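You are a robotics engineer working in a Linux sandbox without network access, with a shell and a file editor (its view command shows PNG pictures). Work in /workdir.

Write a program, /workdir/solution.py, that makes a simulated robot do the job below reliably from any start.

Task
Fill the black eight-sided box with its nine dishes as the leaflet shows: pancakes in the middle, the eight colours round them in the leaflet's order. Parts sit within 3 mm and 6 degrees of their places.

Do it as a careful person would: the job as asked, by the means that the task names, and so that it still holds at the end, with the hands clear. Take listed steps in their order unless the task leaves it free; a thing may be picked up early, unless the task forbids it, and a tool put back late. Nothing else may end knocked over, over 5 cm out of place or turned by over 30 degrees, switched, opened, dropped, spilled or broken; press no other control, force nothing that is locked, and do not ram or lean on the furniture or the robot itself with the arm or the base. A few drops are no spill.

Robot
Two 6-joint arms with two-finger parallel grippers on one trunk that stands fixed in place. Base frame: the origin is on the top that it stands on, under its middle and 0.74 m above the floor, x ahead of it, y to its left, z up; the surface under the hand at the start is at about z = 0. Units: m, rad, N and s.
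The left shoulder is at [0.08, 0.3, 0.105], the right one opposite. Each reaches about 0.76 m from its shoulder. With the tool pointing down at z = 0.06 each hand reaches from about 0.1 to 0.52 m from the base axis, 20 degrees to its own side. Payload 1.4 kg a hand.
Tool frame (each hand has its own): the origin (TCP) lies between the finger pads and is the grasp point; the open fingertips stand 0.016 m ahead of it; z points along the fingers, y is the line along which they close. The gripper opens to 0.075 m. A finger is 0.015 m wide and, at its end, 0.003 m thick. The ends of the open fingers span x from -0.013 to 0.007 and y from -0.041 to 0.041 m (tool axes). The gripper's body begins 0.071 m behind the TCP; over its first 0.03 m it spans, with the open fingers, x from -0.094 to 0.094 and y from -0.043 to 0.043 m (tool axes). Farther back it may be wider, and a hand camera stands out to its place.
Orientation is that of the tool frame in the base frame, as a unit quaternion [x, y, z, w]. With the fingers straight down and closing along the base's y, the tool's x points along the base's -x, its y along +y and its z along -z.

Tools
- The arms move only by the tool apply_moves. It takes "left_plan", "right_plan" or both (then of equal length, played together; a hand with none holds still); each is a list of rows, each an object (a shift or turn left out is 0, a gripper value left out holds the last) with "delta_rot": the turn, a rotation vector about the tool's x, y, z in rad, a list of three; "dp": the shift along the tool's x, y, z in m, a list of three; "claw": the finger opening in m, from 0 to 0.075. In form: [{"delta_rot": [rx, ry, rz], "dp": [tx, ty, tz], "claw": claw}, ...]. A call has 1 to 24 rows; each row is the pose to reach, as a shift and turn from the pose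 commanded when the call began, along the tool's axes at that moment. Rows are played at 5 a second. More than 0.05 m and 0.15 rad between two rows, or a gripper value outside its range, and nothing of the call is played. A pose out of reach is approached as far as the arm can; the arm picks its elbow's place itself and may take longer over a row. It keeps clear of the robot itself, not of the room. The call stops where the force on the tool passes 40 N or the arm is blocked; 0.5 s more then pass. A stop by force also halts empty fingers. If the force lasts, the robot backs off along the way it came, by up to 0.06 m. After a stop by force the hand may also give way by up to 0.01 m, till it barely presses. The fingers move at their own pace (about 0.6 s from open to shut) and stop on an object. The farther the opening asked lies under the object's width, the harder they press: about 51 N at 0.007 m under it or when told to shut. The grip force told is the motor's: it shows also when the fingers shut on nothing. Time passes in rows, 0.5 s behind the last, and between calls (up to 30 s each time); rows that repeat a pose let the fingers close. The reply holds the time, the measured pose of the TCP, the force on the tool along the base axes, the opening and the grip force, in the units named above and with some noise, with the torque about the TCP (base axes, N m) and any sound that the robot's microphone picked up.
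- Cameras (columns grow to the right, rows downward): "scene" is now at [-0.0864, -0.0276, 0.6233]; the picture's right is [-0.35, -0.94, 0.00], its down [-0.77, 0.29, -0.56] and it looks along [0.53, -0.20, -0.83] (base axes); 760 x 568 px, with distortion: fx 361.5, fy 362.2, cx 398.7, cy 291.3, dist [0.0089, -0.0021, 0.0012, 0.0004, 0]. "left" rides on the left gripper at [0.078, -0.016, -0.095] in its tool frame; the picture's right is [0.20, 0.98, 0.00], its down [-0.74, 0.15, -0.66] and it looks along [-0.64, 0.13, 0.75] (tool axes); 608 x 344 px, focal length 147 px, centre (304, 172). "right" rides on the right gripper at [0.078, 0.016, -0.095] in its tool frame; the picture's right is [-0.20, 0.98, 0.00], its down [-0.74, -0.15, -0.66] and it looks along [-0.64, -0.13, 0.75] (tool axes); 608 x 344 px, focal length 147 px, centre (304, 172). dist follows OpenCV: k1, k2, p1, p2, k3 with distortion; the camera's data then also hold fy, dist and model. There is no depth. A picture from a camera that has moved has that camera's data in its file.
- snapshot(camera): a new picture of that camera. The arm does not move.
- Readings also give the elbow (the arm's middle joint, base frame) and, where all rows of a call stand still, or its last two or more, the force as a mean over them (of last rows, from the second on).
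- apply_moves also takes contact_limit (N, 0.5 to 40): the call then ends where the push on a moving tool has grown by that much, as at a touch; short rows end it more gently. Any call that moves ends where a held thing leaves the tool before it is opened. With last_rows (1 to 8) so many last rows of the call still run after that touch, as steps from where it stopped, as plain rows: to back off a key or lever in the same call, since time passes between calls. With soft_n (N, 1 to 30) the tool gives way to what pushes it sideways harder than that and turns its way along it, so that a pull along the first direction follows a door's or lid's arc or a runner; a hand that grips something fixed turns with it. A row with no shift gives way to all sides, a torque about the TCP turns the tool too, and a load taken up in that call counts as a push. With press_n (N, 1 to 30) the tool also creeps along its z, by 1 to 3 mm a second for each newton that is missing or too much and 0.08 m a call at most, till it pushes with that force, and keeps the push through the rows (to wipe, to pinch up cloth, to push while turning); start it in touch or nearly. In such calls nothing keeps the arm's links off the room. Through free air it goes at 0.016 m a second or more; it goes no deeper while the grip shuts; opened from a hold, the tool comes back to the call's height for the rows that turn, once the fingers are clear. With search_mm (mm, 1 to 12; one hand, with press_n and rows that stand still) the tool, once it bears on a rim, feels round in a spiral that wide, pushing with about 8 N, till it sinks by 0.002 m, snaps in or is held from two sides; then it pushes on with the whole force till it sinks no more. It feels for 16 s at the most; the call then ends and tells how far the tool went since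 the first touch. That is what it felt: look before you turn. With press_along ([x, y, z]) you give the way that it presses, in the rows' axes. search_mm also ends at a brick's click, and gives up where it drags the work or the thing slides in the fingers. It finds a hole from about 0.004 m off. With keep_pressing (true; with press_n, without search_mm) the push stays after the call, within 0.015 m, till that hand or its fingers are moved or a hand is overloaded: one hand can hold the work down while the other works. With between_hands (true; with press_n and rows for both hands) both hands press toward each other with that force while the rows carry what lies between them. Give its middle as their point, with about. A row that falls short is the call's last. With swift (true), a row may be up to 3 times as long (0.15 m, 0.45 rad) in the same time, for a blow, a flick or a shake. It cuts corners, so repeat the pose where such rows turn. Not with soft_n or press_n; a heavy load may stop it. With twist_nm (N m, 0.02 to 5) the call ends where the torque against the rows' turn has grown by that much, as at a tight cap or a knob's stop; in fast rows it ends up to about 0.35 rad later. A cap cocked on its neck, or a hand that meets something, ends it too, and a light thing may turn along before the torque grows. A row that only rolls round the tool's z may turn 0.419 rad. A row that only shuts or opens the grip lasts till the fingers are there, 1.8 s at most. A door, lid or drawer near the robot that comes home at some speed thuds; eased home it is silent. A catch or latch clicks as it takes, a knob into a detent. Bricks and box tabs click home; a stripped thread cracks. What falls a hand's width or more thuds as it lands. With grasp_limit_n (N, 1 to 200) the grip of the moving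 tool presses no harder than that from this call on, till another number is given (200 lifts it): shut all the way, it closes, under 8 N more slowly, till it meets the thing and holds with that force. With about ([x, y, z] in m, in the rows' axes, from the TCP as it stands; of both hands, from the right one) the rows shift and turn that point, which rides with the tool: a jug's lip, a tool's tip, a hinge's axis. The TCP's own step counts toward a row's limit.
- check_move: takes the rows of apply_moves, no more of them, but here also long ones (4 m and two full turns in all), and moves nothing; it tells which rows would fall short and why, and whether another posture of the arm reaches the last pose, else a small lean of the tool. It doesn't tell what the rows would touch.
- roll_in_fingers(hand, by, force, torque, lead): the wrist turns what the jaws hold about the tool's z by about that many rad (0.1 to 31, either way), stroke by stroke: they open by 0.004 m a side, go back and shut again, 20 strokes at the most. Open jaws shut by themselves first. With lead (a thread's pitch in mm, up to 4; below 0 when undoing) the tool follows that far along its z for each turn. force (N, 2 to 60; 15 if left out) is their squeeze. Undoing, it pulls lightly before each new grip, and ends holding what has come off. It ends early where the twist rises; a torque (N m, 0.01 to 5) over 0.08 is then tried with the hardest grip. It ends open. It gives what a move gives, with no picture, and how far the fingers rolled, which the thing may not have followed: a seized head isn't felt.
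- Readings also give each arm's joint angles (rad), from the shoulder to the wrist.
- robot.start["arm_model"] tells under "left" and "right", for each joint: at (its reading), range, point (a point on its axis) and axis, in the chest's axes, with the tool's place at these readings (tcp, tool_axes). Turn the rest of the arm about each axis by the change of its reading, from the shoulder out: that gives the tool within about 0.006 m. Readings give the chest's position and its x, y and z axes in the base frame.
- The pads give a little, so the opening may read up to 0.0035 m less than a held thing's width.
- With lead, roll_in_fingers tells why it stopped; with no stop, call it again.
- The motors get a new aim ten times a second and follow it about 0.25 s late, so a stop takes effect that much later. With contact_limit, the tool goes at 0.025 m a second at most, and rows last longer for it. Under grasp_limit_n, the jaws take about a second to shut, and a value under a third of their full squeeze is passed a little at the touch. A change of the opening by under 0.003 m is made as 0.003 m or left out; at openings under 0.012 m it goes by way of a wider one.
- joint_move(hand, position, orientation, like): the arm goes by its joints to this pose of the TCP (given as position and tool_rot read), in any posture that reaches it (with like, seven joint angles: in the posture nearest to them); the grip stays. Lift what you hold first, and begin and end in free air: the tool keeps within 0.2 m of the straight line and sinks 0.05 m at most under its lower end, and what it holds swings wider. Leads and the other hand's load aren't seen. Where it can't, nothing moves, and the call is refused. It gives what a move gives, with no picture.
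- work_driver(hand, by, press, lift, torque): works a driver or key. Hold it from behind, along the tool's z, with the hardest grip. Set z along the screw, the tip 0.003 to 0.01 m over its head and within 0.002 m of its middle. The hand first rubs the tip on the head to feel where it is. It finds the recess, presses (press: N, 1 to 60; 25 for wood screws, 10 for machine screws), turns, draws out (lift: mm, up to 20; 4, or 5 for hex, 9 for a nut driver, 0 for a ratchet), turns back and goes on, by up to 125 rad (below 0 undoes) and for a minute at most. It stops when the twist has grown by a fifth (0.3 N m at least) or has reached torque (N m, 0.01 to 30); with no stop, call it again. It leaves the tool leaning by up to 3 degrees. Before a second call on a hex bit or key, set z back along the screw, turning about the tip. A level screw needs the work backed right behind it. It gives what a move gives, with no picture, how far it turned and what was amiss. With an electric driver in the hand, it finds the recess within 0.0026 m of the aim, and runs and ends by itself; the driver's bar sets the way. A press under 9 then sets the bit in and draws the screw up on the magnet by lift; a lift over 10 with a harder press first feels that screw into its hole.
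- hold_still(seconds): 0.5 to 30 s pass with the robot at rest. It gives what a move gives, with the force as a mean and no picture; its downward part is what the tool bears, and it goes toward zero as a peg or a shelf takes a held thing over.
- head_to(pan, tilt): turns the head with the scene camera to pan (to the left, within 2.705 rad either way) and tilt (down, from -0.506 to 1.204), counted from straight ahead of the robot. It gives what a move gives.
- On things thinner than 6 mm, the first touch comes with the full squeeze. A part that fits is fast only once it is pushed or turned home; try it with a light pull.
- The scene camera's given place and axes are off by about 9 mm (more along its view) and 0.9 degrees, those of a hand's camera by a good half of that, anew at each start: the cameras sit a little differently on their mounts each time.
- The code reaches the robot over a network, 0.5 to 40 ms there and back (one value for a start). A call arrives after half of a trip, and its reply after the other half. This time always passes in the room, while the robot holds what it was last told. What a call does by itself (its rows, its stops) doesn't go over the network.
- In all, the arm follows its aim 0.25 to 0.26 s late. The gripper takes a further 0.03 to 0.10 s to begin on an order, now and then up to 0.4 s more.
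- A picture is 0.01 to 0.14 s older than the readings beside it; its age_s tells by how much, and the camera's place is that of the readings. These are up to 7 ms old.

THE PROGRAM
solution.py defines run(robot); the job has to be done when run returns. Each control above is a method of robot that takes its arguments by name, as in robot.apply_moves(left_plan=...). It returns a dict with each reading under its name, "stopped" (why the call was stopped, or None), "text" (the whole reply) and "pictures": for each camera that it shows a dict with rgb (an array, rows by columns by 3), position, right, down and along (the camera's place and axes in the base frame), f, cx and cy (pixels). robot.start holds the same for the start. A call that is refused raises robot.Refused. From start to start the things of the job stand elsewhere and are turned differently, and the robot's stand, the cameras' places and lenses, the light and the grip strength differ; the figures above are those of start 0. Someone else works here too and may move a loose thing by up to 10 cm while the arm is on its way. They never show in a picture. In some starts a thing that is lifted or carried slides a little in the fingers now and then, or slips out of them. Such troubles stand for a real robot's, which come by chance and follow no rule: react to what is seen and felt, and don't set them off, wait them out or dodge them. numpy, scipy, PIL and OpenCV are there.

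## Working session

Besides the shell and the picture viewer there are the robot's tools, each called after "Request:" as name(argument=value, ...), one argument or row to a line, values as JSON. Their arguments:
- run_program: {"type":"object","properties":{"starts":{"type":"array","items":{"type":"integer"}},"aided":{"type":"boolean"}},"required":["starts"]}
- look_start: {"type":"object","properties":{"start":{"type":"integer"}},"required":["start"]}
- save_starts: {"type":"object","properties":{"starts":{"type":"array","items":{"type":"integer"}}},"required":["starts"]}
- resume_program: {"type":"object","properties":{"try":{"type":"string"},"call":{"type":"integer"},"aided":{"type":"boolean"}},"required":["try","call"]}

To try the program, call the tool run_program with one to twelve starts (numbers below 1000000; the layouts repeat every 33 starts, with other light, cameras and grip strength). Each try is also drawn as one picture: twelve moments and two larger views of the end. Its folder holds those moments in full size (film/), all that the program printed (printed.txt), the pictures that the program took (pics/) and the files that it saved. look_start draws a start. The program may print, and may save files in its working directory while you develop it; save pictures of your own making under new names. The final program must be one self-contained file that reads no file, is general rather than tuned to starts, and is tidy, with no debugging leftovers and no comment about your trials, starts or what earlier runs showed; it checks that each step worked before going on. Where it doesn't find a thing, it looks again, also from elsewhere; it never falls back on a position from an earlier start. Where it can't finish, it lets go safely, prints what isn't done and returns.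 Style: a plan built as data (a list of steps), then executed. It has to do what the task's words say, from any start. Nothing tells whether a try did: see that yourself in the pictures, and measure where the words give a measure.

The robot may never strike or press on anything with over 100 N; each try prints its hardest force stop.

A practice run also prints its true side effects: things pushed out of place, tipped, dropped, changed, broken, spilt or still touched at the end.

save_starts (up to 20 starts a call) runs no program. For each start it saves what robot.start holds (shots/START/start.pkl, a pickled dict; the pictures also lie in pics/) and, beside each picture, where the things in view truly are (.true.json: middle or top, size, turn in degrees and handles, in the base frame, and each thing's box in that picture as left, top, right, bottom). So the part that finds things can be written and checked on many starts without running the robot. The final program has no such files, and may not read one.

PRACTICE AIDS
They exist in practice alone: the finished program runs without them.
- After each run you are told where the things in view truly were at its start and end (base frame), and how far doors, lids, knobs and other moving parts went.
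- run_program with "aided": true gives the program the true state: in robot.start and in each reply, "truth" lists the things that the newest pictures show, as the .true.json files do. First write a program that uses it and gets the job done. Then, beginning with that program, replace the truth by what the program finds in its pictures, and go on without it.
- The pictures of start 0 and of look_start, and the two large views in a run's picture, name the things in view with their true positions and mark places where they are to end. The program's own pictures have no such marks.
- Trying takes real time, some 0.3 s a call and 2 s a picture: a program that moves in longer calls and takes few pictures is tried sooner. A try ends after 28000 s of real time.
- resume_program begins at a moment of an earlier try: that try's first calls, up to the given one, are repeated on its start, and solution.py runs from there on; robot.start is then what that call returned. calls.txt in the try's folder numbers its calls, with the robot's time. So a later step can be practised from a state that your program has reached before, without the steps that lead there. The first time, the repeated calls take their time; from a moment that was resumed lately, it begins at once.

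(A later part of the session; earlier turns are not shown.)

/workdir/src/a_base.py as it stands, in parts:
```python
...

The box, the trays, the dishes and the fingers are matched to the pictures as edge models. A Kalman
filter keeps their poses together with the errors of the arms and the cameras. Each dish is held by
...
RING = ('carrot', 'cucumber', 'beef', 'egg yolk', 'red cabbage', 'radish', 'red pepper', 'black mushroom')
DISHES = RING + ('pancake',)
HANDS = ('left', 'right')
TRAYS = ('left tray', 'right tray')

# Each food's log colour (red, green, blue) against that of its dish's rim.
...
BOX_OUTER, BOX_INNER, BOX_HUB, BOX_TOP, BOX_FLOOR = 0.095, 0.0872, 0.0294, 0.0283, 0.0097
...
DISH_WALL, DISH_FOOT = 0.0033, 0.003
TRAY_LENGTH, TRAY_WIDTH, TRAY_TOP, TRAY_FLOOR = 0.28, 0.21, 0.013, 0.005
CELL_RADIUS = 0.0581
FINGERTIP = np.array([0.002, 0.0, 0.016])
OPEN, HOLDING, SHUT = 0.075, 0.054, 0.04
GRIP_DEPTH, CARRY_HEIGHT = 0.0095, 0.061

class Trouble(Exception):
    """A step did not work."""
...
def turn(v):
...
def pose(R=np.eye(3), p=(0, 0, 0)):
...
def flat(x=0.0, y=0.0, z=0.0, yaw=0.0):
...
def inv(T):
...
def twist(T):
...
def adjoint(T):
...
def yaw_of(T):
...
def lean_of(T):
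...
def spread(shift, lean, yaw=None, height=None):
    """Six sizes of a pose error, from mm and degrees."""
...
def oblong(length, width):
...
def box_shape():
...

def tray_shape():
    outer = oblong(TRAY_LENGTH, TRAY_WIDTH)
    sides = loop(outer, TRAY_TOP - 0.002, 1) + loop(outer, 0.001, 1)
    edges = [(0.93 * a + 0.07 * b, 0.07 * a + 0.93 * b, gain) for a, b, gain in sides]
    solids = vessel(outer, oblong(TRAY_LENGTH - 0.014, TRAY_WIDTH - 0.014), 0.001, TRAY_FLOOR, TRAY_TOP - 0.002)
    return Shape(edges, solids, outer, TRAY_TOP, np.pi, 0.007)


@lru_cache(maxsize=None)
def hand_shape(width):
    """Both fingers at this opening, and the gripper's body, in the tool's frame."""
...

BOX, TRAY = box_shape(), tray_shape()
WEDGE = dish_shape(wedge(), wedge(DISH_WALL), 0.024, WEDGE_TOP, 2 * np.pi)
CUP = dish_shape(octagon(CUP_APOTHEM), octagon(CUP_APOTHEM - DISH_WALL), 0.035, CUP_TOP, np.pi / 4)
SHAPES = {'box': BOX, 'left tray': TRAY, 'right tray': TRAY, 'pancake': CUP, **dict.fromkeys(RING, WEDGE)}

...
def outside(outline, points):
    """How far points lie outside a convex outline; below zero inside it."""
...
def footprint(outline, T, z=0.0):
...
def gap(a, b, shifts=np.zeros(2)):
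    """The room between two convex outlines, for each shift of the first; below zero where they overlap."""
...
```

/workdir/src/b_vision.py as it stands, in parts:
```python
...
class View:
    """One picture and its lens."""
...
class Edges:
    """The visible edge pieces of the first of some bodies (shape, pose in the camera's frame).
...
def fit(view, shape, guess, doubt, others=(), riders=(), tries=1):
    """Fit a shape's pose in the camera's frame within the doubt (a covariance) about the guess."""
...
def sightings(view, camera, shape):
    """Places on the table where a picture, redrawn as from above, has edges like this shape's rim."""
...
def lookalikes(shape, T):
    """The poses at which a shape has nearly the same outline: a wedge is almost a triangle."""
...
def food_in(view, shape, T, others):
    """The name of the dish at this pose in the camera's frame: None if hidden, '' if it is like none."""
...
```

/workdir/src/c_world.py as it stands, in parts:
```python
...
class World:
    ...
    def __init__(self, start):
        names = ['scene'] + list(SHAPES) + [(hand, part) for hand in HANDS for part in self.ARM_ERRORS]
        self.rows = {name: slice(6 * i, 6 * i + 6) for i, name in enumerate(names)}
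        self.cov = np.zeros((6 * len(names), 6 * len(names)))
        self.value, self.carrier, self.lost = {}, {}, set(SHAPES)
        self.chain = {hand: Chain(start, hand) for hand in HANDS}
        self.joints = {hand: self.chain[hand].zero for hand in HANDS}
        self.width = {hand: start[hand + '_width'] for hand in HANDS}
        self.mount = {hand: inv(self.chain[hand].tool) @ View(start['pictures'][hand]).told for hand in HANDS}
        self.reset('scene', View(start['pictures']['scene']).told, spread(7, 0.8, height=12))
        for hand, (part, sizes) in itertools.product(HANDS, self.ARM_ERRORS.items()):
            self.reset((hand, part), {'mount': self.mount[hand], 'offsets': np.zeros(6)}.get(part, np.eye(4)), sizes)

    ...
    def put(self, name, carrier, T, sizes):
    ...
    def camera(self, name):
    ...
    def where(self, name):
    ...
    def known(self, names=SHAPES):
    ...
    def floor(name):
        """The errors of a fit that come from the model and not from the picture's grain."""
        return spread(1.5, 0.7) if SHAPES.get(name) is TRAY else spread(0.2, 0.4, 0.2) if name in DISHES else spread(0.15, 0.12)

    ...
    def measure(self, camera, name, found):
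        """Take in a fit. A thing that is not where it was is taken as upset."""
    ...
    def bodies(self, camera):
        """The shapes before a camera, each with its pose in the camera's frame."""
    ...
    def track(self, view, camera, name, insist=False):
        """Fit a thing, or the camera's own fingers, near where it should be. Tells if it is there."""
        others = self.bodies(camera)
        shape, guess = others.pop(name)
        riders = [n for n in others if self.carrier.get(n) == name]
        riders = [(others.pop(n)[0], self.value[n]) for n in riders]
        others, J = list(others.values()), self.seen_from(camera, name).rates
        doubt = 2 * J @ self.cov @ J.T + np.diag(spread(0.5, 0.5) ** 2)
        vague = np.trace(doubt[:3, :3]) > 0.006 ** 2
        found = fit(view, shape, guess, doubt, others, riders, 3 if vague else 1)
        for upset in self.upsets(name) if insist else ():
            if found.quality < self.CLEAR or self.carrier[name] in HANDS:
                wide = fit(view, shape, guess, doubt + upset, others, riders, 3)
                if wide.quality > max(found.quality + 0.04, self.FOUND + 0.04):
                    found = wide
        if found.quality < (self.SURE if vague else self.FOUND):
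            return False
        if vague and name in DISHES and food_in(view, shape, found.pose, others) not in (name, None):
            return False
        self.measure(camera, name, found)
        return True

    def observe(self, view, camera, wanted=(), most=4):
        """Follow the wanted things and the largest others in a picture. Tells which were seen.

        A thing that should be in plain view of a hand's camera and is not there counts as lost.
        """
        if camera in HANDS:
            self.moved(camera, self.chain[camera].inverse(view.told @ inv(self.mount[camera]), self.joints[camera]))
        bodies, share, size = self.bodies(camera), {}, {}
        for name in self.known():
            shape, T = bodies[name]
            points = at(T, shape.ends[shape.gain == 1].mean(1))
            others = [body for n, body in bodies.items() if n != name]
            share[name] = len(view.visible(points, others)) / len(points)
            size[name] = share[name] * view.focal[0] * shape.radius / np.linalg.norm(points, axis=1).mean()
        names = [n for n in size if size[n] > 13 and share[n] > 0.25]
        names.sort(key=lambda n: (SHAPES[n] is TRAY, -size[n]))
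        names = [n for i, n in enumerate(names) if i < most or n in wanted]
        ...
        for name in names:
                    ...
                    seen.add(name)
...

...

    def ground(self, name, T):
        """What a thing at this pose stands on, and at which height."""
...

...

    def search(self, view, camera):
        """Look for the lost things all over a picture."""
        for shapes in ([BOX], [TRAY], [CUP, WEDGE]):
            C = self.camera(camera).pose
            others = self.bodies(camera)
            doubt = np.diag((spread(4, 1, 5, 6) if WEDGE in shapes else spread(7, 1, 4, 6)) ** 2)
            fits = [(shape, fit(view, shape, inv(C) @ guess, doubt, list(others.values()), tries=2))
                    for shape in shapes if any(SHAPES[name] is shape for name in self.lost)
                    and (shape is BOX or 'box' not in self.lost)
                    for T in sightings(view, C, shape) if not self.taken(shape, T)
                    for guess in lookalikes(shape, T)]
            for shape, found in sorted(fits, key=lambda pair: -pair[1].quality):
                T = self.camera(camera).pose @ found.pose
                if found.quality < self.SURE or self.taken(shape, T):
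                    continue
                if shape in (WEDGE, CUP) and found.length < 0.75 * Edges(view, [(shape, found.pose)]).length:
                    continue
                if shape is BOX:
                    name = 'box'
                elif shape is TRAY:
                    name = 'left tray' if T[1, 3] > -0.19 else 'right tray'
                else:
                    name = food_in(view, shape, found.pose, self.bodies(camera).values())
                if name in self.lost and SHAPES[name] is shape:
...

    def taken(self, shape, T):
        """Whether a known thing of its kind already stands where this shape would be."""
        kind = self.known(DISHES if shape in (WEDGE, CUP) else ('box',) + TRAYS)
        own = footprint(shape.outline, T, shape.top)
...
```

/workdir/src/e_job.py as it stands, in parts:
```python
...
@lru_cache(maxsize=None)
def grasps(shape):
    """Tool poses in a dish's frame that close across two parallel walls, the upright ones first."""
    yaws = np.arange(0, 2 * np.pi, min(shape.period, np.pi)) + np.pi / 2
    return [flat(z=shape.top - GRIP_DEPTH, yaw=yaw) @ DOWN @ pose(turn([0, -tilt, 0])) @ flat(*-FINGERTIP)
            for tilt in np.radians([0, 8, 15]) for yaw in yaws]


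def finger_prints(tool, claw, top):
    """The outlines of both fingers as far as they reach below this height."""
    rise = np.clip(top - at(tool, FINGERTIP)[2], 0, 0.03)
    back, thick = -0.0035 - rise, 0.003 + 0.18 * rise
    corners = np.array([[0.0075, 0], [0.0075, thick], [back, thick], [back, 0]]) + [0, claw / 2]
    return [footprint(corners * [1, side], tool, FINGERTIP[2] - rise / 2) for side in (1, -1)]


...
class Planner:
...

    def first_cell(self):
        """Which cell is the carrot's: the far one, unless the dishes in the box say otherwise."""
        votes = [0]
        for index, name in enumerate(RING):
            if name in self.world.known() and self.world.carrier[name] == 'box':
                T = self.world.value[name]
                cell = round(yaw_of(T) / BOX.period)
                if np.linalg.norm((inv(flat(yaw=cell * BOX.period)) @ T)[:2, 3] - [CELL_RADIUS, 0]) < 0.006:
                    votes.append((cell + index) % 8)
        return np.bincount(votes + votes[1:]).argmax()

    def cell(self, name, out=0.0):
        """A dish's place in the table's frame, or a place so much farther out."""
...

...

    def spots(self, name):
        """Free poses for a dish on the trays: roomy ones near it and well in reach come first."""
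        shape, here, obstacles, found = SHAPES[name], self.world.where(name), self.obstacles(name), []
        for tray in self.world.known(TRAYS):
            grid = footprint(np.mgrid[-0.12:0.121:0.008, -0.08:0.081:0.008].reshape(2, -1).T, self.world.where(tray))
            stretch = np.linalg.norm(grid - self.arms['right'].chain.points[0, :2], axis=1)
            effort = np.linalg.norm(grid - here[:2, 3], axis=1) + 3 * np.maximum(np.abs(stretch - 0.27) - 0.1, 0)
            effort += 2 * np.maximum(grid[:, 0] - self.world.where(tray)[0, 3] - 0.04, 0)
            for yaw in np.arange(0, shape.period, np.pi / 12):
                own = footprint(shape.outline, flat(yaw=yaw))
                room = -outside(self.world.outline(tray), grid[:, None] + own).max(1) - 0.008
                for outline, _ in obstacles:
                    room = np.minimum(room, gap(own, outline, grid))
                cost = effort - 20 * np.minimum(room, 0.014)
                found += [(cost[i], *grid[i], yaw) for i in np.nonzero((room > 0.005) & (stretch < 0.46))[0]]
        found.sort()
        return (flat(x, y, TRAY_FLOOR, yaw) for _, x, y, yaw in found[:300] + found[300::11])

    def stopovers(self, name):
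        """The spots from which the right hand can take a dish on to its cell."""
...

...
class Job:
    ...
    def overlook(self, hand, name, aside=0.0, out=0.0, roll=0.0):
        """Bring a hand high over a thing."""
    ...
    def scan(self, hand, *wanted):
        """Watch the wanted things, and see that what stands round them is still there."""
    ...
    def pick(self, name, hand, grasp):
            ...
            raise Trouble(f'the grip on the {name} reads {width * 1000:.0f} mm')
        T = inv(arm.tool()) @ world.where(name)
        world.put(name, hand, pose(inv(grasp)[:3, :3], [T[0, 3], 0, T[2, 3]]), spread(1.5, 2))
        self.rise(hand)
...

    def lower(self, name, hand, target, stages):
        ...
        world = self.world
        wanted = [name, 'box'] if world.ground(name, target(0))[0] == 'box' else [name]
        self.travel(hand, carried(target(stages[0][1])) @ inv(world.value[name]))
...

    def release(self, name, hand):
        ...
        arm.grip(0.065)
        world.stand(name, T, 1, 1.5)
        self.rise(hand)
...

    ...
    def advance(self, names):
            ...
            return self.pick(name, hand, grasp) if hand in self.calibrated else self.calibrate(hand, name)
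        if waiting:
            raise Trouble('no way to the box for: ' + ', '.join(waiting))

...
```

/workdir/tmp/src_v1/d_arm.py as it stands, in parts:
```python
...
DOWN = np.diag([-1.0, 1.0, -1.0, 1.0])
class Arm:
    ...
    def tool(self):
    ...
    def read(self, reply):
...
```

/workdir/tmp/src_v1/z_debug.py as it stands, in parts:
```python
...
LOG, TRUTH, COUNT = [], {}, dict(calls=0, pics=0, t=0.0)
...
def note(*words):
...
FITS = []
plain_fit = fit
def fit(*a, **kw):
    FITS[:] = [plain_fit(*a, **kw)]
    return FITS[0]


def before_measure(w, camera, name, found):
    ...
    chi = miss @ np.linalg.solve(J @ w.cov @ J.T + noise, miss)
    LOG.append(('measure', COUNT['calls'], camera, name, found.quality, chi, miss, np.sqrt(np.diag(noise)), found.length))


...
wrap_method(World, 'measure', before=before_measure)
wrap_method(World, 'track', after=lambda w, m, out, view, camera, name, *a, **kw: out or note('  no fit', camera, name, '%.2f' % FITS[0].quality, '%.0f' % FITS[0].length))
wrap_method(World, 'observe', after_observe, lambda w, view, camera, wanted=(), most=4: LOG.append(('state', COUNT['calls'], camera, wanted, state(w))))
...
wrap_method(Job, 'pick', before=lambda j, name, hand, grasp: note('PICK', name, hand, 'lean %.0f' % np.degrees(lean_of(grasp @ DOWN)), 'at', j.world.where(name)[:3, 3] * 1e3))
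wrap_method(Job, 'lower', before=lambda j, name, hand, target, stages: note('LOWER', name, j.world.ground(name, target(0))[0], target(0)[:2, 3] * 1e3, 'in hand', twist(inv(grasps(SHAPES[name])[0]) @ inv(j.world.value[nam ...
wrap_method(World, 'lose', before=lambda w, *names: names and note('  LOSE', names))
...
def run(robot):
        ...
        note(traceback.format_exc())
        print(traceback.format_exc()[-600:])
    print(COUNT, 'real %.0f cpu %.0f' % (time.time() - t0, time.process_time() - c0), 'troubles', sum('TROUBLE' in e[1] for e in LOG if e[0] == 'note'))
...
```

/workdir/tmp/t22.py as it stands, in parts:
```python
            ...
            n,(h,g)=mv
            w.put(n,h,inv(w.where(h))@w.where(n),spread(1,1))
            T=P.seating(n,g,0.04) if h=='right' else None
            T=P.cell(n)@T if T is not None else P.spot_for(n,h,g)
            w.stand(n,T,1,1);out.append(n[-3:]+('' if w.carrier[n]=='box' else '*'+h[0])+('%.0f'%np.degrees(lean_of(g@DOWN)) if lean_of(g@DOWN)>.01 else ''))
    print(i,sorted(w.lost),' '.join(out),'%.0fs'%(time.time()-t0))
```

```bash
cd /workdir; export OMP_NUM_THREADS=1; python3 - <<'E'
def sub(path, a, b):
    s=open(path).read(); assert a in s, (path,a); open(path,'w').write(s.replace(a,b))
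def cut(path, a, b, new=''):
    s=open(path).read(); i=s.index(a); j=s.index(b,i); open(path,'w').write(s[:i]+new+s[j:])
A,B,C,J='src/a_base.py','src/b_vision.py','src/c_world.py','src/e_job.py'
sub(A,"TRAYS = ('left tray', 'right tray')\n","")
sub(A,"TRAY_LENGTH, TRAY_WIDTH, TRAY_TOP, TRAY_FLOOR = 0.28, 0.21, 0.013, 0.005\nCELL_RADIUS = 0.0581","TRAY_FLOOR, CELL_RADIUS = 0.005, 0.0581")
cut(A,"def tray_shape","@lru_cache(maxsize=None)\ndef hand_shape")
sub(A,"BOX, TRAY = box_shape(), tray_shape()","BOX = box_shape()")
sub(A,"'left tray': TRAY, 'right tray': TRAY, ","")
sub(A,"The box, the trays, the dishes","The box, the dishes")
sub(C,"spread(1.5, 0.7) if SHAPES.get(name) is TRAY else spread(0.2","spread(0.2")
sub(C,"names.sort(key=lambda n: (SHAPES[n] is TRAY, -size[n]))","names.sort(key=size.get, reverse=True)")
sub(C,"self.value, self.carrier, self.lost = {}, {}, set(SHAPES)","self.value, self.carrier, self.lost, self.vacated = {}, {}, set(SHAPES), []")
cut(C,"    def ground(","    def search(",'''    def in_box(self, T):
        return 'box' not in self.lost and outside(self.outline('box'), T[:2, 3]) < 0

    def on_tray(self, name):
        T = self.where(name)
        return self.carrier[name] == 'table' and abs(T[2, 3] - TRAY_FLOOR) < 0.002 and lean_of(T) < 0.03

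    def tray_floors(self):
        """On each side of the box, the outline of the level ground on which dishes stand or have stood."""
        outlines = self.vacated + [self.outline(name) for name in self.known(DISHES) if self.on_tray(name)]
        sides = [[o for o in outlines if side * (o[0, 1] - self.where('box')[1, 3]) > 0] for side in (1, -1)]
        return [points[ConvexHull(points).vertices] for points in (np.vstack(side) for side in sides if side)]

    def stand(self, name, T, sizes):
        """Take a thing as standing level at about this pose."""
        carrier, height = ('table', 0.0) if name == 'box' else ('box', BOX_FLOOR) if self.in_box(T) else ('table', TRAY_FLOOR)
        T = inv(self.where(carrier)) @ T
        self.put(name, carrier, flat(T[0, 3], T[1, 3], height, yaw_of(T)), sizes)

''')
cut(C,"    def search(","    def taken(",'''    def search(self, view, camera):
        """Look for the lost things all over a picture: first the box, then the dishes."""
        for shapes, sizes in (([BOX], spread(7, 1, 4, 6)), ([CUP, WEDGE], spread(4, 1, 5, 6))):
            C, others = self.camera(camera).pose, list(self.bodies(camera).values())
            fits = [(shape, fit(view, shape, inv(C) @ guess, np.diag(sizes ** 2), others, tries=2))
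                    for shape in shapes if any(SHAPES[name] is shape for name in self.lost)
                    for T in sightings(view, C, shape) if not self.taken(shape, T)
                    for guess in lookalikes(shape, T)]
            for shape, found in sorted(fits, key=lambda pair: -pair[1].quality):
                T = self.camera(camera).pose @ found.pose
                if found.quality < self.SURE or self.taken(shape, T):
                    continue
                if shape is not BOX and found.length < 0.75 * Edges(view, [(shape, found.pose)]).length:
                    continue
                name = 'box' if shape is BOX else food_in(view, shape, found.pose, self.bodies(camera).values())
                if name in self.lost and SHAPES[name] is shape:
                    strayed = name != 'box' and name in self.value
                    self.stand(name, T, spread(30, 2, 20, 4) if strayed else spread(30, 0.25, 20, 0.4))
                    self.measure(camera, name, found)
            if 'box' in self.lost:
                break

''')
sub(C,"kind = self.known(DISHES if shape in (WEDGE, CUP) else ('box',) + TRAYS)","kind = self.known(['box'] if shape is BOX else DISHES)")
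cut(J,"    def first_cell(","    def cell(",'''    def first_cell(self):
        """Which cell is the carrot's: the far one, unless the dishes in the box say otherwise."""
        votes = [round(-yaw_of(self.world.where('box')) / BOX.period) % 8]
        for index, name in enumerate(RING):
            if name in self.world.known() and self.world.carrier[name] == 'box':
                T = self.world.value[name]
                cell = round(yaw_of(T) / BOX.period)
                if np.linalg.norm((inv(flat(yaw=cell * BOX.period)) @ T)[:2, 3] - [CELL_RADIUS, 0]) < 0.006:
                    votes += [(cell + index) % 8] * 2
        return np.bincount(votes).argmax()

''')
cut(J,"    def spots(","    def stopovers(",'''    def spots(self, name):
        """Free poses for a dish on the trays: roomy ones near it and well in reach come first."""
        shape, here, obstacles, found = SHAPES[name], self.world.where(name), self.obstacles(name), []
        for floor in self.world.tray_floors():
            grid = np.mgrid[-0.12:0.12:0.006, -0.12:0.12:0.006].reshape(2, -1).T + floor.mean(0)
            grid = grid[outside(floor, grid) < -0.02]
            stretch = np.linalg.norm(grid - self.arms['right'].chain.points[0, :2], axis=1)
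            effort = np.linalg.norm(grid - here[:2, 3], axis=1) + 3 * np.maximum(np.abs(stretch - 0.27) - 0.1, 0)
            for yaw in np.arange(0, shape.period, np.pi / 12):
                own = footprint(shape.outline, flat(yaw=yaw))
                room = 0.008 - outside(floor, grid[:, None] + own).max(1, initial=-1)
                for outline, _ in obstacles:
                    room = np.minimum(room, gap(own, outline, grid))
                cost = effort - 20 * np.minimum(room, 0.012)
                found += [(cost[i], *grid[i], yaw) for i in np.nonzero((room > 0.005) & (stretch < 0.46))[0]]
        found.sort()
        return (flat(x, y, TRAY_FLOOR, yaw) for _, x, y, yaw in found[:300] + found[300::11])

''')
sub(J,"world.ground(name, target(0))[0] == 'box'","world.in_box(target(0))")
sub(J,"world.stand(name, T, 1, 1.5)","world.stand(name, T, spread(1, 0.25, 1.5, 0.4))")
sub(J,"        T = inv(arm.tool()) @ world.where(name)\n","        if world.on_tray(name):\n            world.vacated.append(world.outline(name))\n        T = inv(arm.tool()) @ world.where(name)\n")
sub('src/z_debug.py',"j.world.ground(name, target(0))[0]","j.world.in_box(target(0))")
sub('tmp/t22.py',"            w.put(n,h,","            w.vacated.append(w.outline(n))\n            w.put(n,h,")
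sub('tmp/t22.py',"w.stand(n,T,1,1)","w.stand(n,T,spread(1,1))")
sub('tmp/t22.py',"    out=[]","""    for n in w.known(DISHES):
        tr=min((t for k,t in th.items() if k.startswith('tray')),key=lambda t:abs(t['centre'][1]-w.where(n)[1,3]))
        M.append(-outside(footprint(oblong(.266,.196),flat(*tr['centre'][:2],0,np.radians(tr['yaw']+90))),w.outline(n)).max())
    out=[]""")
sub('tmp/t22.py',"tot=[]","M=[]")
open('tmp/t22.py','a').write("print(np.percentile(M,[0,1,5,25,50])*1e3)\n")
E
python3 tmp/t22.py
```

```text
0 [] per age eef rot oom olk8 ish*r ish ber*r ber ake15 2s
1 [] per age rot eef*r eef oom ish*r8 ish olk*l olk ber*r ber ake15 3s
2 [] per eef rot age oom15 ber ish*r8 ish olk*l olk ake*l ake 3s
3 [] per age eef rot oom olk8 ish*r ish ber*r ber ake8 2s
4 ['red cabbage'] per eef rot oom ish*r ish olk*r15 olk ber*r ber ake 2s
5 [] per age rot eef*r eef oom olk8 ish*r ish ber*r ber ake15 2s
6 [] per rot age eef*r eef oom15 ish*r8 ish olk*l olk ber*r ber ake15 3s
7 [] per age rot eef*r eef oom ish*r ish olk*r15 olk ber*r ber ake*l ake 3s
8 [] per age eef rot oom ish*l8 ish olk*l olk ber*r ber ake*l15 ake 4s
9 [] per age eef rot oom*l oom ish*r8 ish olk*l olk ber*r ber ake15 3s
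10 [] per age eef rot oom ish*r8 ish olk*l olk ber*r ber ake*l8 ake 3s
11 [] per age eef rot oom olk8 ish*r ish ber*r ber ake15 2s
12 ['red cabbage'] per rot eef*r eef oom ish8 olk8 ber*r ber ake*l ake 2s
13 [] per eef rot age*r age ish*l ish olk*l olk ber*r ber oom*l oom ake15 16s
14 [] per8 age rot eef*r eef oom8 ish*r ish olk*r15 olk ber*r ber ake15 2s
15 [] per eef rot age oom ish8 olk*l olk ber*r ber ake*l ake 2s
16 [] per age eef rot oom ish*l ish olk*r8 olk ber*r ber ake 2s
17 ['red cabbage'] per eef rot oom8 olk15 ish*r ish ber*r ber ake 1s
18 [] per age eef rot oom15 olk15 ish*r8 ish ber*r ber ake*l ake 2s
19 [] per age rot eef*r eef oom ish*r ish olk*r8 olk ber*r ber ake 2s
20 [] rot per*r per age eef*r eef oom ber ish*r8 ish olk*l olk ake15 2s
21 [] per age eef rot ish*r15 ish olk*l olk ber*r8 ber oom*l oom ake*l8 ake 13s
22 [] per age rot eef*r eef ber oom*l oom ish*r8 ish olk*l olk ake15 2s
23 [] per age eef rot oom ish*r8 ish olk*r15 olk ber*r ber ake*l ake 2s
24 [] per age eef rot oom olk ish*r ish ber*r ber ake 1s
25 [] per eef rot age*r age oom15 ish olk15 ber ake*l ake 1s
26 [] per age eef rot oom ish*r ish olk*r8 olk ber*r ber ake15 1s
27 [] per eef rot age oom ish*r8 ish olk*l olk ber*r ber ake*l8 ake 2s
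28 [] age eef rot per*r per oom15 ish*r8 ish olk*l olk ber*r ber ake*l8 ake 2s
29 [] per8 age eef rot oom ish*r ish olk*l olk ber*r ber ake8 2s
30 [] per age eef rot oom*l oom ish*r8 ish olk*l olk ber*l8 ber ake15 3s
31 [] per8 age rot eef*r eef oom ish*r ish olk*r8 olk ber*r ber ake*l ake 2s
32 [] per age rot eef*r eef oom ish*r8 ish olk*l olk ber*r ber ake*l ake 2s
[-2.97 -2.72 -1.95  5.92 13.41]
```

```bash
cd /workdir; export OMP_NUM_THREADS=1; cat > tmp/t26.py <<'E'
exec(open('/workdir/tmp/new.py').read())
D=pickle.load(open('tmp/held1.pkl','rb'));G={}
for d in D:
    v=View(d['pic']);back=inv(d['C']);sh=SHAPES[d['name']]
    others=[(SHAPES[k],back@T) for k,T in d['others'].items() if k in SHAPES]+[(hand_shape(round(d['width'],4)),back@d['tool'])]
    nom=d['nominal'];A=adjoint(inv(nom)@flat(*FINGERTIP));g=back@d['tool']@nom
    cov=lambda s:A@np.diag(np.square(s))@A.T
    t=fit(v,sh,g,cov([1e-3,.7e-3,1e-3,.015,.02,.015]),others,tries=1)
    f=fit(v,sh,g,cov([4e-3,.7e-3,5e-3,.015,.16,.015]),others,tries=3)
    mv=lambda f:twist(inv(flat(*FINGERTIP))@inv(back@d['tool'])@f.pose@inv(nom)@flat(*FINGERTIP))*[1e3,1e3,1e3,57,57,57]
    if d['first']: key=(d['run'][-10:],d['call'],d['name'][-6:])
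    G.setdefault(key,[]).append(mv(t))
    if np.abs(mv(t)-mv(f)).max()>1.5: print(d['run'][-10:],d['call'],'tight %.2f wide %.2f'%(t.quality,f.quality),mv(f)-mv(t))
for k,g in G.items(): print(k,len(g),np.median(g,0),np.std(g,0))
E
python3 tmp/t26.py | cut -c1-150
```

```text
006_start0 32 tight 0.69 wide 0.72 [-0.47 -0.06 -0.1  -0.55  2.45  0.04]
007_start0 177 tight 0.64 wide 0.65 [-1.75  0.21  2.04  0.21 -1.69  0.17]
007_start1 411 tight 0.63 wide 0.59 [ 1.92 -0.07 -0.54  0.69 -6.81  0.51]
007_start3 30 tight 0.37 wide 0.75 [-0.33  0.62  6.22  1.35 -6.41  0.86]
007_start3 33 tight 0.41 wide 0.80 [-0.02  0.48  5.08  1.92 -6.8   0.84]
007_start3 41 tight 0.41 wide 0.81 [ 0.03  0.43  4.84  2.12 -6.85  0.83]
007_start3 49 tight 0.39 wide 0.82 [ 0.03  0.43  4.83  2.16 -6.9   0.74]
007_start3 56 tight 0.39 wide 0.82 [-0.01  0.45  4.9   2.18 -6.92  0.73]
007_start3 60 tight 0.43 wide 0.82 [ 0.02  0.46  5.05  1.61 -6.69  0.91]
007_start3 63 tight 0.41 wide 0.81 [ 0.01  0.5   4.88  1.59 -6.63  0.72]
007_start3 69 tight 0.42 wide 0.81 [ 0.    0.49  4.91  1.83 -6.74  0.75]
007_start3 77 tight 0.39 wide 0.83 [ 0.01  0.42  4.85  2.26 -6.93  0.77]
007_start3 84 tight 0.40 wide 0.82 [ 0.02  0.43  4.87  2.22 -6.94  0.76]
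('006_start0', 26, 'pepper') 7 [ 0.19  0.    0.14  0.36 -0.26  0.29] [0.11 0.03 0.13 0.09 0.31 0.04]
('006_start0', 60, 'abbage') 9 [-0.12  0.46 -0.18  0.43  0.47 -0.04] [0.26 0.03 0.25 0.24 0.41 0.11]
('006_start0', 110, 'beef') 7 [ 0.34  0.02  0.04 -0.96 -0.59 -0.41] [0.11 0.07 0.06 0.3  0.17 0.18]
('007_start0', 24, 'pepper') 5 [ 0.34 -0.04  0.56  0.18 -0.19  0.03] [0.06 0.12 0.14 0.17 0.13 0.06]
('007_start0', 52, 'abbage') 5 [ 0.22  0.43 -0.18 -0.17  0.12 -0.11] [0.12 0.2  0.19 0.18 0.36 0.07]
('007_start0', 78, 'beef') 6 [ 0.47 -0.14  0.33 -0.11 -0.36 -0.57] [0.13 0.15 0.12 0.24 0.3  0.19]
('007_start0', 101, 'carrot') 6 [ 0.17  0.17  0.35 -0.36 -0.11 -0.15] [0.11 0.16 0.08 0.25 0.27 0.09]
('007_start0', 132, 'shroom') 5 [ 0.77  0.31  0.16 -0.8   0.13 -0.49] [0.13 0.22 0.16 0.33 0.23 0.26]
('007_start0', 162, 'g yolk') 7 [-0.63  0.26 -0.05  0.23  0.4  -0.11] [0.21 0.26 0.33 0.2  1.03 0.2 ]
('007_start0', 208, 'g yolk') 6 [ 0.   -0.41 -0.24 -0.11  1.97 -0.13] [0.22 0.19 0.21 0.35 0.26 0.15]
('007_start0', 233, 'cumber') 4 [-1.28 -0.16  0.84 -0.13 -0.48  0.4 ] [0.18 0.17 0.28 0.16 0.29 0.13]
('007_start0', 258, 'cumber') 8 [-0.3   0.17  0.11 -0.45 -1.06 -0.22] [0.26 0.07 0.28 0.17 0.47 0.1 ]
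('007_start1', 24, 'pepper') 6 [ 0.01  0.12  0.19  0.05 -0.08  0.33] [0.15 0.03 0.22 0.09 0.18 0.07]
('007_start1', 54, 'abbage') 6 [-0.08  0.22  0.24  0.16  0.91 -0.16] [0.05 0.06 0.09 0.15 0.28 0.03]
('007_start1', 78, 'carrot') 8 [ 0.49  0.21  0.28 -0.48  0.07 -0.26] [0.12 0.14 0.3  0.19 0.21 0.09]
('007_start1', 118, 'beef') 5 [-0.37 -0.07  0.66  0.27 -0.64  0.3 ] [0.25 0.05 0.41 0.16 0.35 0.13]
('007_start1', 142, 'beef') 5 [ 0.77 -0.03  0.02 -0.35 -0.39  0.18] [0.07 0.05 0.07 0.26 0.28 0.17]
('007_start1', 170, 'shroom') 8 [ 0.86 -0.19  0.89  0.58 -0.2   0.05] [0.1  0.08 0.13 0.19 0.22 0.08]
('007_start1', 220, 'g yolk') 10 [-0.11  0.25 -0.08  0.01 -0.21  0.15] [0.26 0.08 0.22 0.24 0.44 0.19]
('007_start1', 257, 'shroom') 25 [ 0.01 -0.05  0.91  0.39  0.11  0.08] [0.08 0.08 0.2  0.22 0.22 0.12]
('007_start1', 372, 'radish') 6 [ 0.22  0.46  0.26 -0.74  0.39 -1.  ] [0.18 0.11 0.28 0.28 0.37 0.12]
('007_start1', 400, 'radish') 5 [ 0.53  0.23  0.29 -0.12 -0.26  0.34] [0.25 0.15 0.29 0.42 0.4  0.15]
('007_start1', 423, 'cumber') 4 [-0.2  -0.07  0.5   0.16 -0.83  0.25] [0.09 0.14 0.14 0.25 0.25 0.08]
('007_start3', 27, 'pepper') 11 [-0.63 -0.46  4.68 -1.28 -2.64 -0.66] [0.15 0.23 0.65 0.34 0.25 0.21]
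('007_start3', 97, 'pepper') 6 [-0.18 -0.08 -0.22  0.81  0.66  0.  ] [0.08 0.07 0.06 0.05 0.17 0.08]
('007_start3', 129, 'abbage') 24 [-0.1  -0.09  0.14 -0.23  0.95 -0.1 ] [0.05 0.06 0.14 0.11 0.36 0.07]
```

```bash
cd /workdir; export OMP_NUM_THREADS=1; python3 - <<'E'
def sub(path, a, b):
    s=open(path).read(); assert a in s, (path,a); open(path,'w').write(s.replace(a,b))
def cut(path, a, b, new=''):
    s=open(path).read(); i=s.index(a); j=s.index(b,i); open(path,'w').write(s[:i]+new+s[j:])
A,B,C,J='src/a_base.py','src/b_vision.py','src/c_world.py','src/e_job.py'
sub(C,"max(found.quality + 0.04, self.FOUND + 0.04)","max(found.quality + 0.08, self.SURE - 0.05)")
sub(J,"[T[0, 3], 0, T[2, 3]]), spread(1.5, 2))","[T[0, 3], 0, T[2, 3]]), spread(0.8, 0.9))")
sub(J,"room = 0.008 - outside(floor","room = 0.003 - outside(floor")
sub(A,"GRIP_DEPTH, CARRY_HEIGHT = 0.0095, 0.061","GRIP_DEPTH, CARRY_HEIGHT = 0.011, 0.061")
cut(J,"def grasps(shape):","def finger_prints",'''def grasps(shape):
    """Tool poses in a dish's frame that close across two parallel walls, the upright ones first.

    The fingers stand a little off the middle, so that their slanted backs clear the next dish in the box.
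    """
    yaws = np.arange(0, 2 * np.pi, min(shape.period, np.pi)) + np.pi / 2
    tips = [flat(z=shape.top - GRIP_DEPTH, yaw=yaw) @ DOWN for yaw in yaws]
    return [tip @ flat(aside) @ pose(turn([0, -np.radians(tilt), 0])) @ flat(*-FINGERTIP)
            for tilt, aside in ((0, 0.004), (8, 0.002), (15, 0.0)) for tip in tips]


''')
sub(J,"""        if waiting:
            raise Trouble('no way""","""        for name in waiting:
            self.overlook('right', name)
            self.scan('right')
        if waiting:
            raise Trouble('no way""")
sub('src/z_debug.py',"print(traceback.format_exc()[-600:])","print(traceback.format_exc()[-150:])")
sub('src/z_debug.py',"    LOG.append(('measure',","    if chi > 30 and name in SHAPES:\n        note('  UPSET', name, w.carrier[name], 'q %.2f chi %.0f' % (found.quality, chi), miss * [1e3, 1e3, 1e3, 57, 57, 57])\n    LOG.append(('measure',")
sub('src/z_debug.py',"FITS[:] = [plain_fit(*a, **kw)]\n    return FITS[0]","FITS[:] = [plain_fit(*a, **kw)] + FITS[:2]\n    return FITS[0]")
sub('src/z_debug.py',"'%.2f' % FITS[0].quality, '%.0f' % FITS[0].length","['%.2f' % f.quality for f in FITS[:3 if a and a[0] else 1]], '%.0f' % FITS[0].length")
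E
./build.sh; python3 tmp/t22.py | grep -c FAIL
cat > tmp/verdict.py <<'E'
# summary of runs from their notes
import sys,glob,re
for r in sorted(glob.glob('runs/%s_*'%sys.argv[1]),key=lambda r:int(r.split('start')[1])):
    try: N=open(r+'/notes.txt').read().split('\n')
    except Exception: print(r,'no notes');continue
    print(r,'picks',sum('PICK' in l for l in N),'nofit',sum('no fit' in l for l in N),N[-2][:60] if len(N)>1 else '')
    for l in N:
        if re.search('TROUBLE|UPSET|STOPPED|LOSE|Error',l): print('    ',l[:150])
E
```

```text
1481 solution.py
0
```

Request:
run_program(
  starts=[0,1,3,8,13,21],
  aided=true,
)

```text
start 0: the program ran to its end; ended at 526 s after 263 calls; force stops 0; side effects: none; picture: runs/008_start0/film.png
truly, at the start (base frame, m): eight-sided lacquer box middle [0.296, -0.201, 0.015], turned -9.0 degrees; carrot dish middle [0.333, -0.412, 0.022], turned 175.0 degrees; cucumber dish middle [0.173, -0.014, 0.022], turned 82.0 degrees; beef dish middle [0.193, -0.528, 0.022], turned 95.0 degrees; egg yolk dish middle [0.255, 0.085, 0.022], turned 7.0 degrees; red cabbage dish middle [0.205, -0.426, 0.022], turned -76.0 degrees; radish dish middle [0.258, -0.011, 0.022], turned -93.0 degrees; red pepper dish middle [0.328, -0.523, 0.022], turned -1.0 degrees; black mushroom dish middle [0.17, 0.082, 0.022], turned 177.0 degrees; pancake dish middle [0.344, 0.04, 0.029], turned -76.0 degrees; tray of four dishes middle [0.27, -0.478, 0.007], turned -86.0 degrees; patchwork cloth middle [0.275, -0.789, 0.025], its own corners [[0.284, -0.803, 0.005], [0.268, -0.901, 0.008], [0.266, -0.769, 0.062], [0.23, -0.703, 0.006]], 15% lying open; tray of five dishes middle [0.256, 0.037, 0.007], turned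 -88.0 degrees; flat bamboo basket middle [0.255, -0.795, 0.018], turned -90.0 degrees; platter leaflet middle [0.538, -0.199, 0.133], turned -90.0 degrees
truly, at the end (base frame, m): eight-sided lacquer box middle [0.296, -0.201, 0.015], turned -9.0 degrees; carrot dish middle [0.354, -0.21, 0.026], turned -100.0 degrees; cucumber dish middle [0.173, -0.014, 0.022], turned 82.0 degrees; beef dish middle [0.287, -0.258, 0.026], turned 171.0 degrees; egg yolk dish middle [0.249, -0.235, 0.026], turned 127.0 degrees; red cabbage dish middle [0.239, -0.192, 0.026], turned 81.0 degrees; radish dish middle [0.258, -0.005, 0.022], turned -46.0 degrees; red pepper dish middle [0.304, -0.142, 0.026], turned -9.0 degrees; black mushroom dish middle [0.343, -0.166, 0.026], turned -54.0 degrees; pancake dish middle [0.344, 0.04, 0.029], turned -76.0 degrees; tray of five dishes middle [0.256, 0.037, 0.007], turned -88.0 degrees; platter leaflet middle [0.538, -0.199, 0.133], turned -90.0 degrees
*kw)
  File "solution.py", line 1253, in pick
    raise Trouble(f'the {name} is not where it was')
<run_path>.Trouble: the radish is not where it was

{'calls': 263, 'pics': 106, 't': 526.2} real 543 cpu 137 troubles 9

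start 1: the program ran to its end; ended at 1081 s after 544 calls; force stops 0; side effects: none; picture: runs/008_start1/film.png
truly, at the start (base frame, m): eight-sided lacquer box middle [0.295, -0.17, 0.015], turned -90.0 degrees; carrot dish middle [0.41, -0.383, 0.022], turned -108.0 degrees; cucumber dish middle [0.231, 0.009, 0.022], turned 80.0 degrees; beef dish middle [0.204, -0.478, 0.022], turned -47.0 degrees; egg yolk dish middle [0.315, 0.106, 0.022], turned 5.0 degrees; red cabbage dish middle [0.292, -0.36, 0.022], turned -17.0 degrees; radish dish middle [0.315, 0.01, 0.022], turned -95.0 degrees; red pepper dish middle [0.367, -0.479, 0.022], turned -10.0 degrees; black mushroom dish middle [0.23, 0.106, 0.022], turned 175.0 degrees; pancake dish middle [0.412, 0.002, 0.029], turned -150.0 degrees; tray of four dishes middle [0.316, -0.426, 0.007], turned -95.0 degrees; platter leaflet middle [0.582, -0.169, 0.133], turned -91.0 degrees; tray of five dishes middle [0.315, 0.058, 0.007], turned -90.0 degrees
truly, at the end (base frame, m): eight-sided lacquer box middle [0.295, -0.17, 0.015], turned -90.0 degrees; carrot dish middle [0.353, -0.17, 0.026], turned -90.0 degrees; cucumber dish middle [0.336, -0.211, 0.026], turned -136.0 degrees; beef dish middle [0.295, -0.228, 0.026], turned -180.0 degrees; egg yolk dish middle [0.254, -0.212, 0.026], turned 134.0 degrees; red cabbage dish middle [0.236, -0.171, 0.026], turned 90.0 degrees; radish dish middle [0.254, -0.129, 0.026], turned 45.0 degrees; red pepper dish middle [0.294, -0.111, 0.026], turned 0.0 degrees; black mushroom dish middle [0.336, -0.129, 0.026], turned -44.0 degrees; pancake dish middle [0.294, -0.17, 0.033], turned -135.0 degrees; platter leaflet middle [0.582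, -0.169, 0.133], turned -91.0 degrees; tray of five dishes middle [0.315, 0.058, 0.007], turned -90.0 degrees; tray of four dishes middle [0.316, -0.426, 0.007], turned -95.0 degrees
lution.py", line 1335, in advance
    raise Trouble('no way to the box for: ' + ', '.join(waiting))
<run_path>.Trouble: no way to the box for: carrot

{'calls': 544, 'pics': 207, 't': 1081.4} real 1294 cpu 373 troubles 13

start 3: the program ran to its end; ended at 1434 s after 480 calls; force stops 0; side effects: none; picture: runs/008_start3/film.png
truly, at the start (base frame, m): eight-sided lacquer box middle [0.245, -0.22, 0.015], turned -90.0 degrees; carrot dish middle [0.325, -0.412, 0.022], turned -80.0 degrees; cucumber dish middle [0.179, -0.038, 0.022], turned 84.0 degrees; beef dish middle [0.228, -0.527, 0.022], turned 170.0 degrees; egg yolk dish middle [0.256, 0.064, 0.022], turned 9.0 degrees; red cabbage dish middle [0.221, -0.4, 0.022], turned -148.0 degrees; radish dish middle [0.263, -0.032, 0.022], turned -91.0 degrees; red pepper dish middle [0.325, -0.508, 0.022], turned -5.0 degrees; black mushroom dish middle [0.172, 0.058, 0.022], turned 179.0 degrees; pancake dish middle [0.348, 0.023, 0.029], turned -74.0 degrees; tray of four dishes middle [0.27, -0.46, 0.007], turned -90.0 degrees; patchwork cloth middle [0.275, -0.789, 0.025], its own corners [[0.284, -0.803, 0.005], [0.268, -0.901, 0.008], [0.266, -0.769, 0.062], [0.23, -0.703, 0.006]], 15% lying open; flat bamboo basket middle [0.255, -0.795, 0.018], turned -90.0 degrees; tray of five dishes middle [0.26, 0.016, 0.007], turned -86.0 degrees
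truly, at the end (base frame, m): eight-sided lacquer box middle [0.245, -0.22, 0.015], turned -90.0 degrees; carrot dish middle [0.304, -0.22, 0.026], turned -90.0 degrees; cucumber dish middle [0.287, -0.261, 0.026], turned -136.0 degrees; beef dish middle [0.245, -0.278, 0.026], turned -180.0 degrees; egg yolk dish middle [0.204, -0.261, 0.026], turned 135.0 degrees; red cabbage dish middle [0.187, -0.22, 0.026], turned 90.0 degrees; radish dish middle [0.204, -0.179, 0.026], turned 45.0 degrees; red pepper dish middle [0.245, -0.162, 0.026], turned 0.0 degrees; black mushroom dish middle [0.287, -0.179, 0.026], turned -45.0 degrees; pancake dish middle [0.348, 0.023, 0.029], turned -74.0 degrees; tray of four dishes middle [0.27, -0.46, 0.007], turned -90.0 degrees; patchwork cloth middle [0.275, -0.789, 0.025], its own corners [[0.284, -0.803, 0.005], [0.268, -0.901, 0.008], [0.266, -0.769, 0.062], [0.23, -0.703, 0.006]], 15% lying open; flat bamboo basket middle [0.255, -0.795, 0.018], turned -90.0 degrees; tray of five dishes middle [0.26, 0.016, 0.007], turned -86.0 degrees
 line 1227, in require
    raise Trouble('cannot find: ' + ', '.join(sorted(self.world.lost & set(names))))
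<run_path>.Trouble: cannot find: egg yolk

{'calls': 480, 'pics': 221, 't': 1433.7} real 1843 cpu 749 troubles 9

start 8: the program ran to its end; ended at 164 s after 93 calls; force stops 0; side effects: platter cabbage is still touched; picture: runs/008_start8/film.png
truly, at the start (base frame, m): eight-sided lacquer box middle [0.296, -0.169, 0.015], turned -92.0 degrees; carrot dish middle [0.374, -0.374, 0.022], turned -78.0 degrees; cucumber dish middle [0.226, 0.034, 0.022], turned 103.0 degrees; beef dish middle [0.267, -0.474, 0.022], turned -168.0 degrees; egg yolk dish middle [0.318, 0.12, 0.022], turned 9.0 degrees; red cabbage dish middle [0.245, -0.357, 0.022], turned -97.0 degrees; radish dish middle [0.42, 0.129, 0.022], turned 138.0 degrees; red pepper dish middle [0.401, -0.485, 0.022], turned 57.0 degrees; black mushroom dish middle [0.233, 0.114, 0.022], turned 179.0 degrees; pancake dish middle [0.43, 0.031, 0.029], turned 64.0 degrees; tray of four dishes middle [0.321, -0.424, 0.007], turned -88.0 degrees; platter leaflet middle [0.592, -0.201, 0.133], turned -90.0 degrees; tray of five dishes middle [0.321, 0.072, 0.007], turned -86.0 degrees
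truly, at the end (base frame, m): eight-sided lacquer box middle [0.296, -0.169, 0.015], turned -92.0 degrees; carrot dish middle [0.374, -0.374, 0.022], turned -78.0 degrees; cucumber dish middle [0.226, 0.034, 0.022], turned 103.0 degrees; beef dish middle [0.267, -0.474, 0.022], turned -168.0 degrees; egg yolk dish middle [0.318, 0.12, 0.022], turned 9.0 degrees; red cabbage dish middle [0.235, -0.167, 0.077], turned 88.0 degrees; radish dish middle [0.42, 0.129, 0.022], turned 138.0 degrees; red pepper dish middle [0.298, -0.111, 0.026], turned -2.0 degrees; black mushroom dish middle [0.233, 0.114, 0.022], turned 179.0 degrees; pancake dish middle [0.43, 0.031, 0.029], turned 64.0 degrees; tray of five dishes middle [0.321, 0.072, 0.007], turned -86.0 degrees; tray of four dishes middle [0.321, -0.424, 0.007], turned -88.0 degrees; platter leaflet middle [0.592, -0.201, 0.133], turned -90.0 degrees
y", line 1285, in lower
    raise Trouble(f'the {other} is in the way of the {name}')
<run_path>.Trouble: the radish is in the way of the red cabbage

{'calls': 93, 'pics': 35, 't': 163.9} real 170 cpu 46 troubles 9

start 13: the program ran to its end; ended at 2367 s after 896 calls; force stops 0; side effects: none; picture: runs/008_start13/film.png
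truly, at the start (base frame, m): eight-sided lacquer box middle [0.29, -0.18, 0.015], turned -97.0 degrees; carrot dish middle [0.404, -0.356, 0.022], turned 143.0 degrees; cucumber dish middle [0.271, 0.026, 0.022], turned 16.0 degrees; beef dish middle [0.265, -0.458, 0.022], turned -170.0 degrees; egg yolk dish middle [0.319, 0.116, 0.022], turned -1.0 degrees; red cabbage dish middle [0.301, -0.371, 0.022], turned 165.0 degrees; radish dish middle [0.408, 0.121, 0.022], turned -10.0 degrees; red pepper dish middle [0.418, -0.455, 0.022], turned 56.0 degrees; black mushroom dish middle [0.234, 0.125, 0.022], turned 169.0 degrees; pancake dish middle [0.402, 0.039, 0.029], turned 38.0 degrees; tray of four dishes middle [0.32, -0.41, 0.007], turned -90.0 degrees; platter leaflet middle [0.597, -0.156, 0.133], turned -93.0 degrees; tray of five dishes middle [0.314, 0.069, 0.007], turned -96.0 degrees
truly, at the end (base frame, m): eight-sided lacquer box middle [0.29, -0.18, 0.015], turned -97.0 degrees; carrot dish middle [0.347, -0.187, 0.026], turned -98.0 degrees; cucumber dish middle [0.325, -0.226, 0.026], turned -143.0 degrees; beef dish middle [0.282, -0.237, 0.026], turned 173.0 degrees; egg yolk dish middle [0.243, -0.216, 0.026], turned 128.0 degrees; red cabbage dish middle [0.232, -0.172, 0.026], turned 83.0 degrees; radish dish middle [0.254, -0.134, 0.026], turned 38.0 degrees; red pepper dish middle [0.297, -0.121, 0.026], turned -8.0 degrees; black mushroom dish middle [0.336, -0.144, 0.026], turned -52.0 degrees; pancake dish middle [0.29, -0.18, 0.033], turned 37.0 degrees; tray of four dishes middle [0.32, -0.41, 0.007], turned -90.0 degrees; patchwork cloth middle [0.325, -0.739, 0.025], its own corners [[0.334, -0.753, 0.005], [0.318, -0.851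, 0.008], [0.316, -0.719, 0.062], [0.28, -0.653, 0.006]], 15% lying open; flat bamboo basket middle [0.305, -0.745, 0.018], turned -90.0 degrees; tray of five dishes middle [0.314, 0.069, 0.007], turned -96.0 degrees
 line 1227, in require
    raise Trouble('cannot find: ' + ', '.join(sorted(self.world.lost & set(names))))
<run_path>.Trouble: cannot find: egg yolk

{'calls': 896, 'pics': 409, 't': 2367.5} real 2914 cpu 1167 troubles 17

start 21: the program ran to its end; ended at 1524 s after 660 calls; force stops 0; side effects: none; picture: runs/008_start21/film.png
truly, at the start (base frame, m): eight-sided lacquer box middle [0.344, -0.128, 0.015], turned 86.0 degrees; carrot dish middle [0.399, -0.32, 0.022], turned 53.0 degrees; cucumber dish middle [0.235, 0.069, 0.022], turned 84.0 degrees; beef dish middle [0.205, -0.344, 0.022], turned -156.0 degrees; egg yolk dish middle [0.313, 0.17, 0.022], turned 9.0 degrees; red cabbage dish middle [0.309, -0.304, 0.022], turned -101.0 degrees; radish dish middle [0.319, 0.075, 0.022], turned -91.0 degrees; red pepper dish middle [0.389, -0.417, 0.022], turned 12.0 degrees; black mushroom dish middle [0.404, 0.154, 0.022], turned -163.0 degrees; pancake dish middle [0.404, 0.065, 0.029], turned 89.0 degrees; tray of four dishes middle [0.314, -0.372, 0.007], turned -88.0 degrees; tray of five dishes middle [0.316, 0.123, 0.007], turned -86.0 degrees; platter leaflet middle [0.593, -0.155, 0.133], turned -89.0 degrees; patchwork cloth middle [0.325, -0.689, 0.025], its own corners [[0.334, -0.703, 0.005], [0.318, -0.801, 0.008], [0.316, -0.669, 0.062], [0.28, -0.603, 0.006]], 15% lying open; flat bamboo basket middle [0.305, -0.695, 0.018], turned -90.0 degrees
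truly, at the end (base frame, m): eight-sided lacquer box middle [0.344, -0.128, 0.015], turned 86.0 degrees; carrot dish middle [0.402, -0.133, 0.026], turned -94.0 degrees; cucumber dish middle [0.381, -0.173, 0.026], turned -140.0 degrees; beef dish middle [0.339, -0.187, 0.026], turned 175.0 degrees; egg yolk dish middle [0.299, -0.167, 0.026], turned 131.0 degrees; red cabbage dish middle [0.285, -0.124, 0.026], turned 86.0 degrees; radish dish middle [0.305, -0.083, 0.026], turned 41.0 degrees; red pepper dish middle [0.348, -0.07, 0.026], turned -5.0 degrees; black mushroom dish middle [0.388, -0.09, 0.026], turned -50.0 degrees; pancake dish middle [0.406, 0.062, 0.029], turned 90.0 degrees; tray of four dishes middle [0.314, -0.372, 0.007], turned -88.0 degrees; tray of five dishes middle [0.316, 0.123, 0.007], turned -86.0 degrees; platter leaflet middle [0.593, -0.155, 0.133], turned -89.0 degrees; patchwork cloth middle [0.325, -0.689, 0.025], its own corners [[0.334, -0.703, 0.005], [0.318, -0.801, 0.008], [0.316, -0.669, 0.062], [0.28, -0.603, 0.006]], 15% lying open; flat bamboo basket middle [0.305, -0.695, 0.018], turned -90.0 degrees
kw)
  File "solution.py", line 1253, in pick
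    raise Trouble(f'the {name} is not where it was')
<run_path>.Trouble: the pancake is not where it was

{'calls': 660, 'pics': 238, 't': 1524.0} real 1669 cpu 518 troubles 15
```

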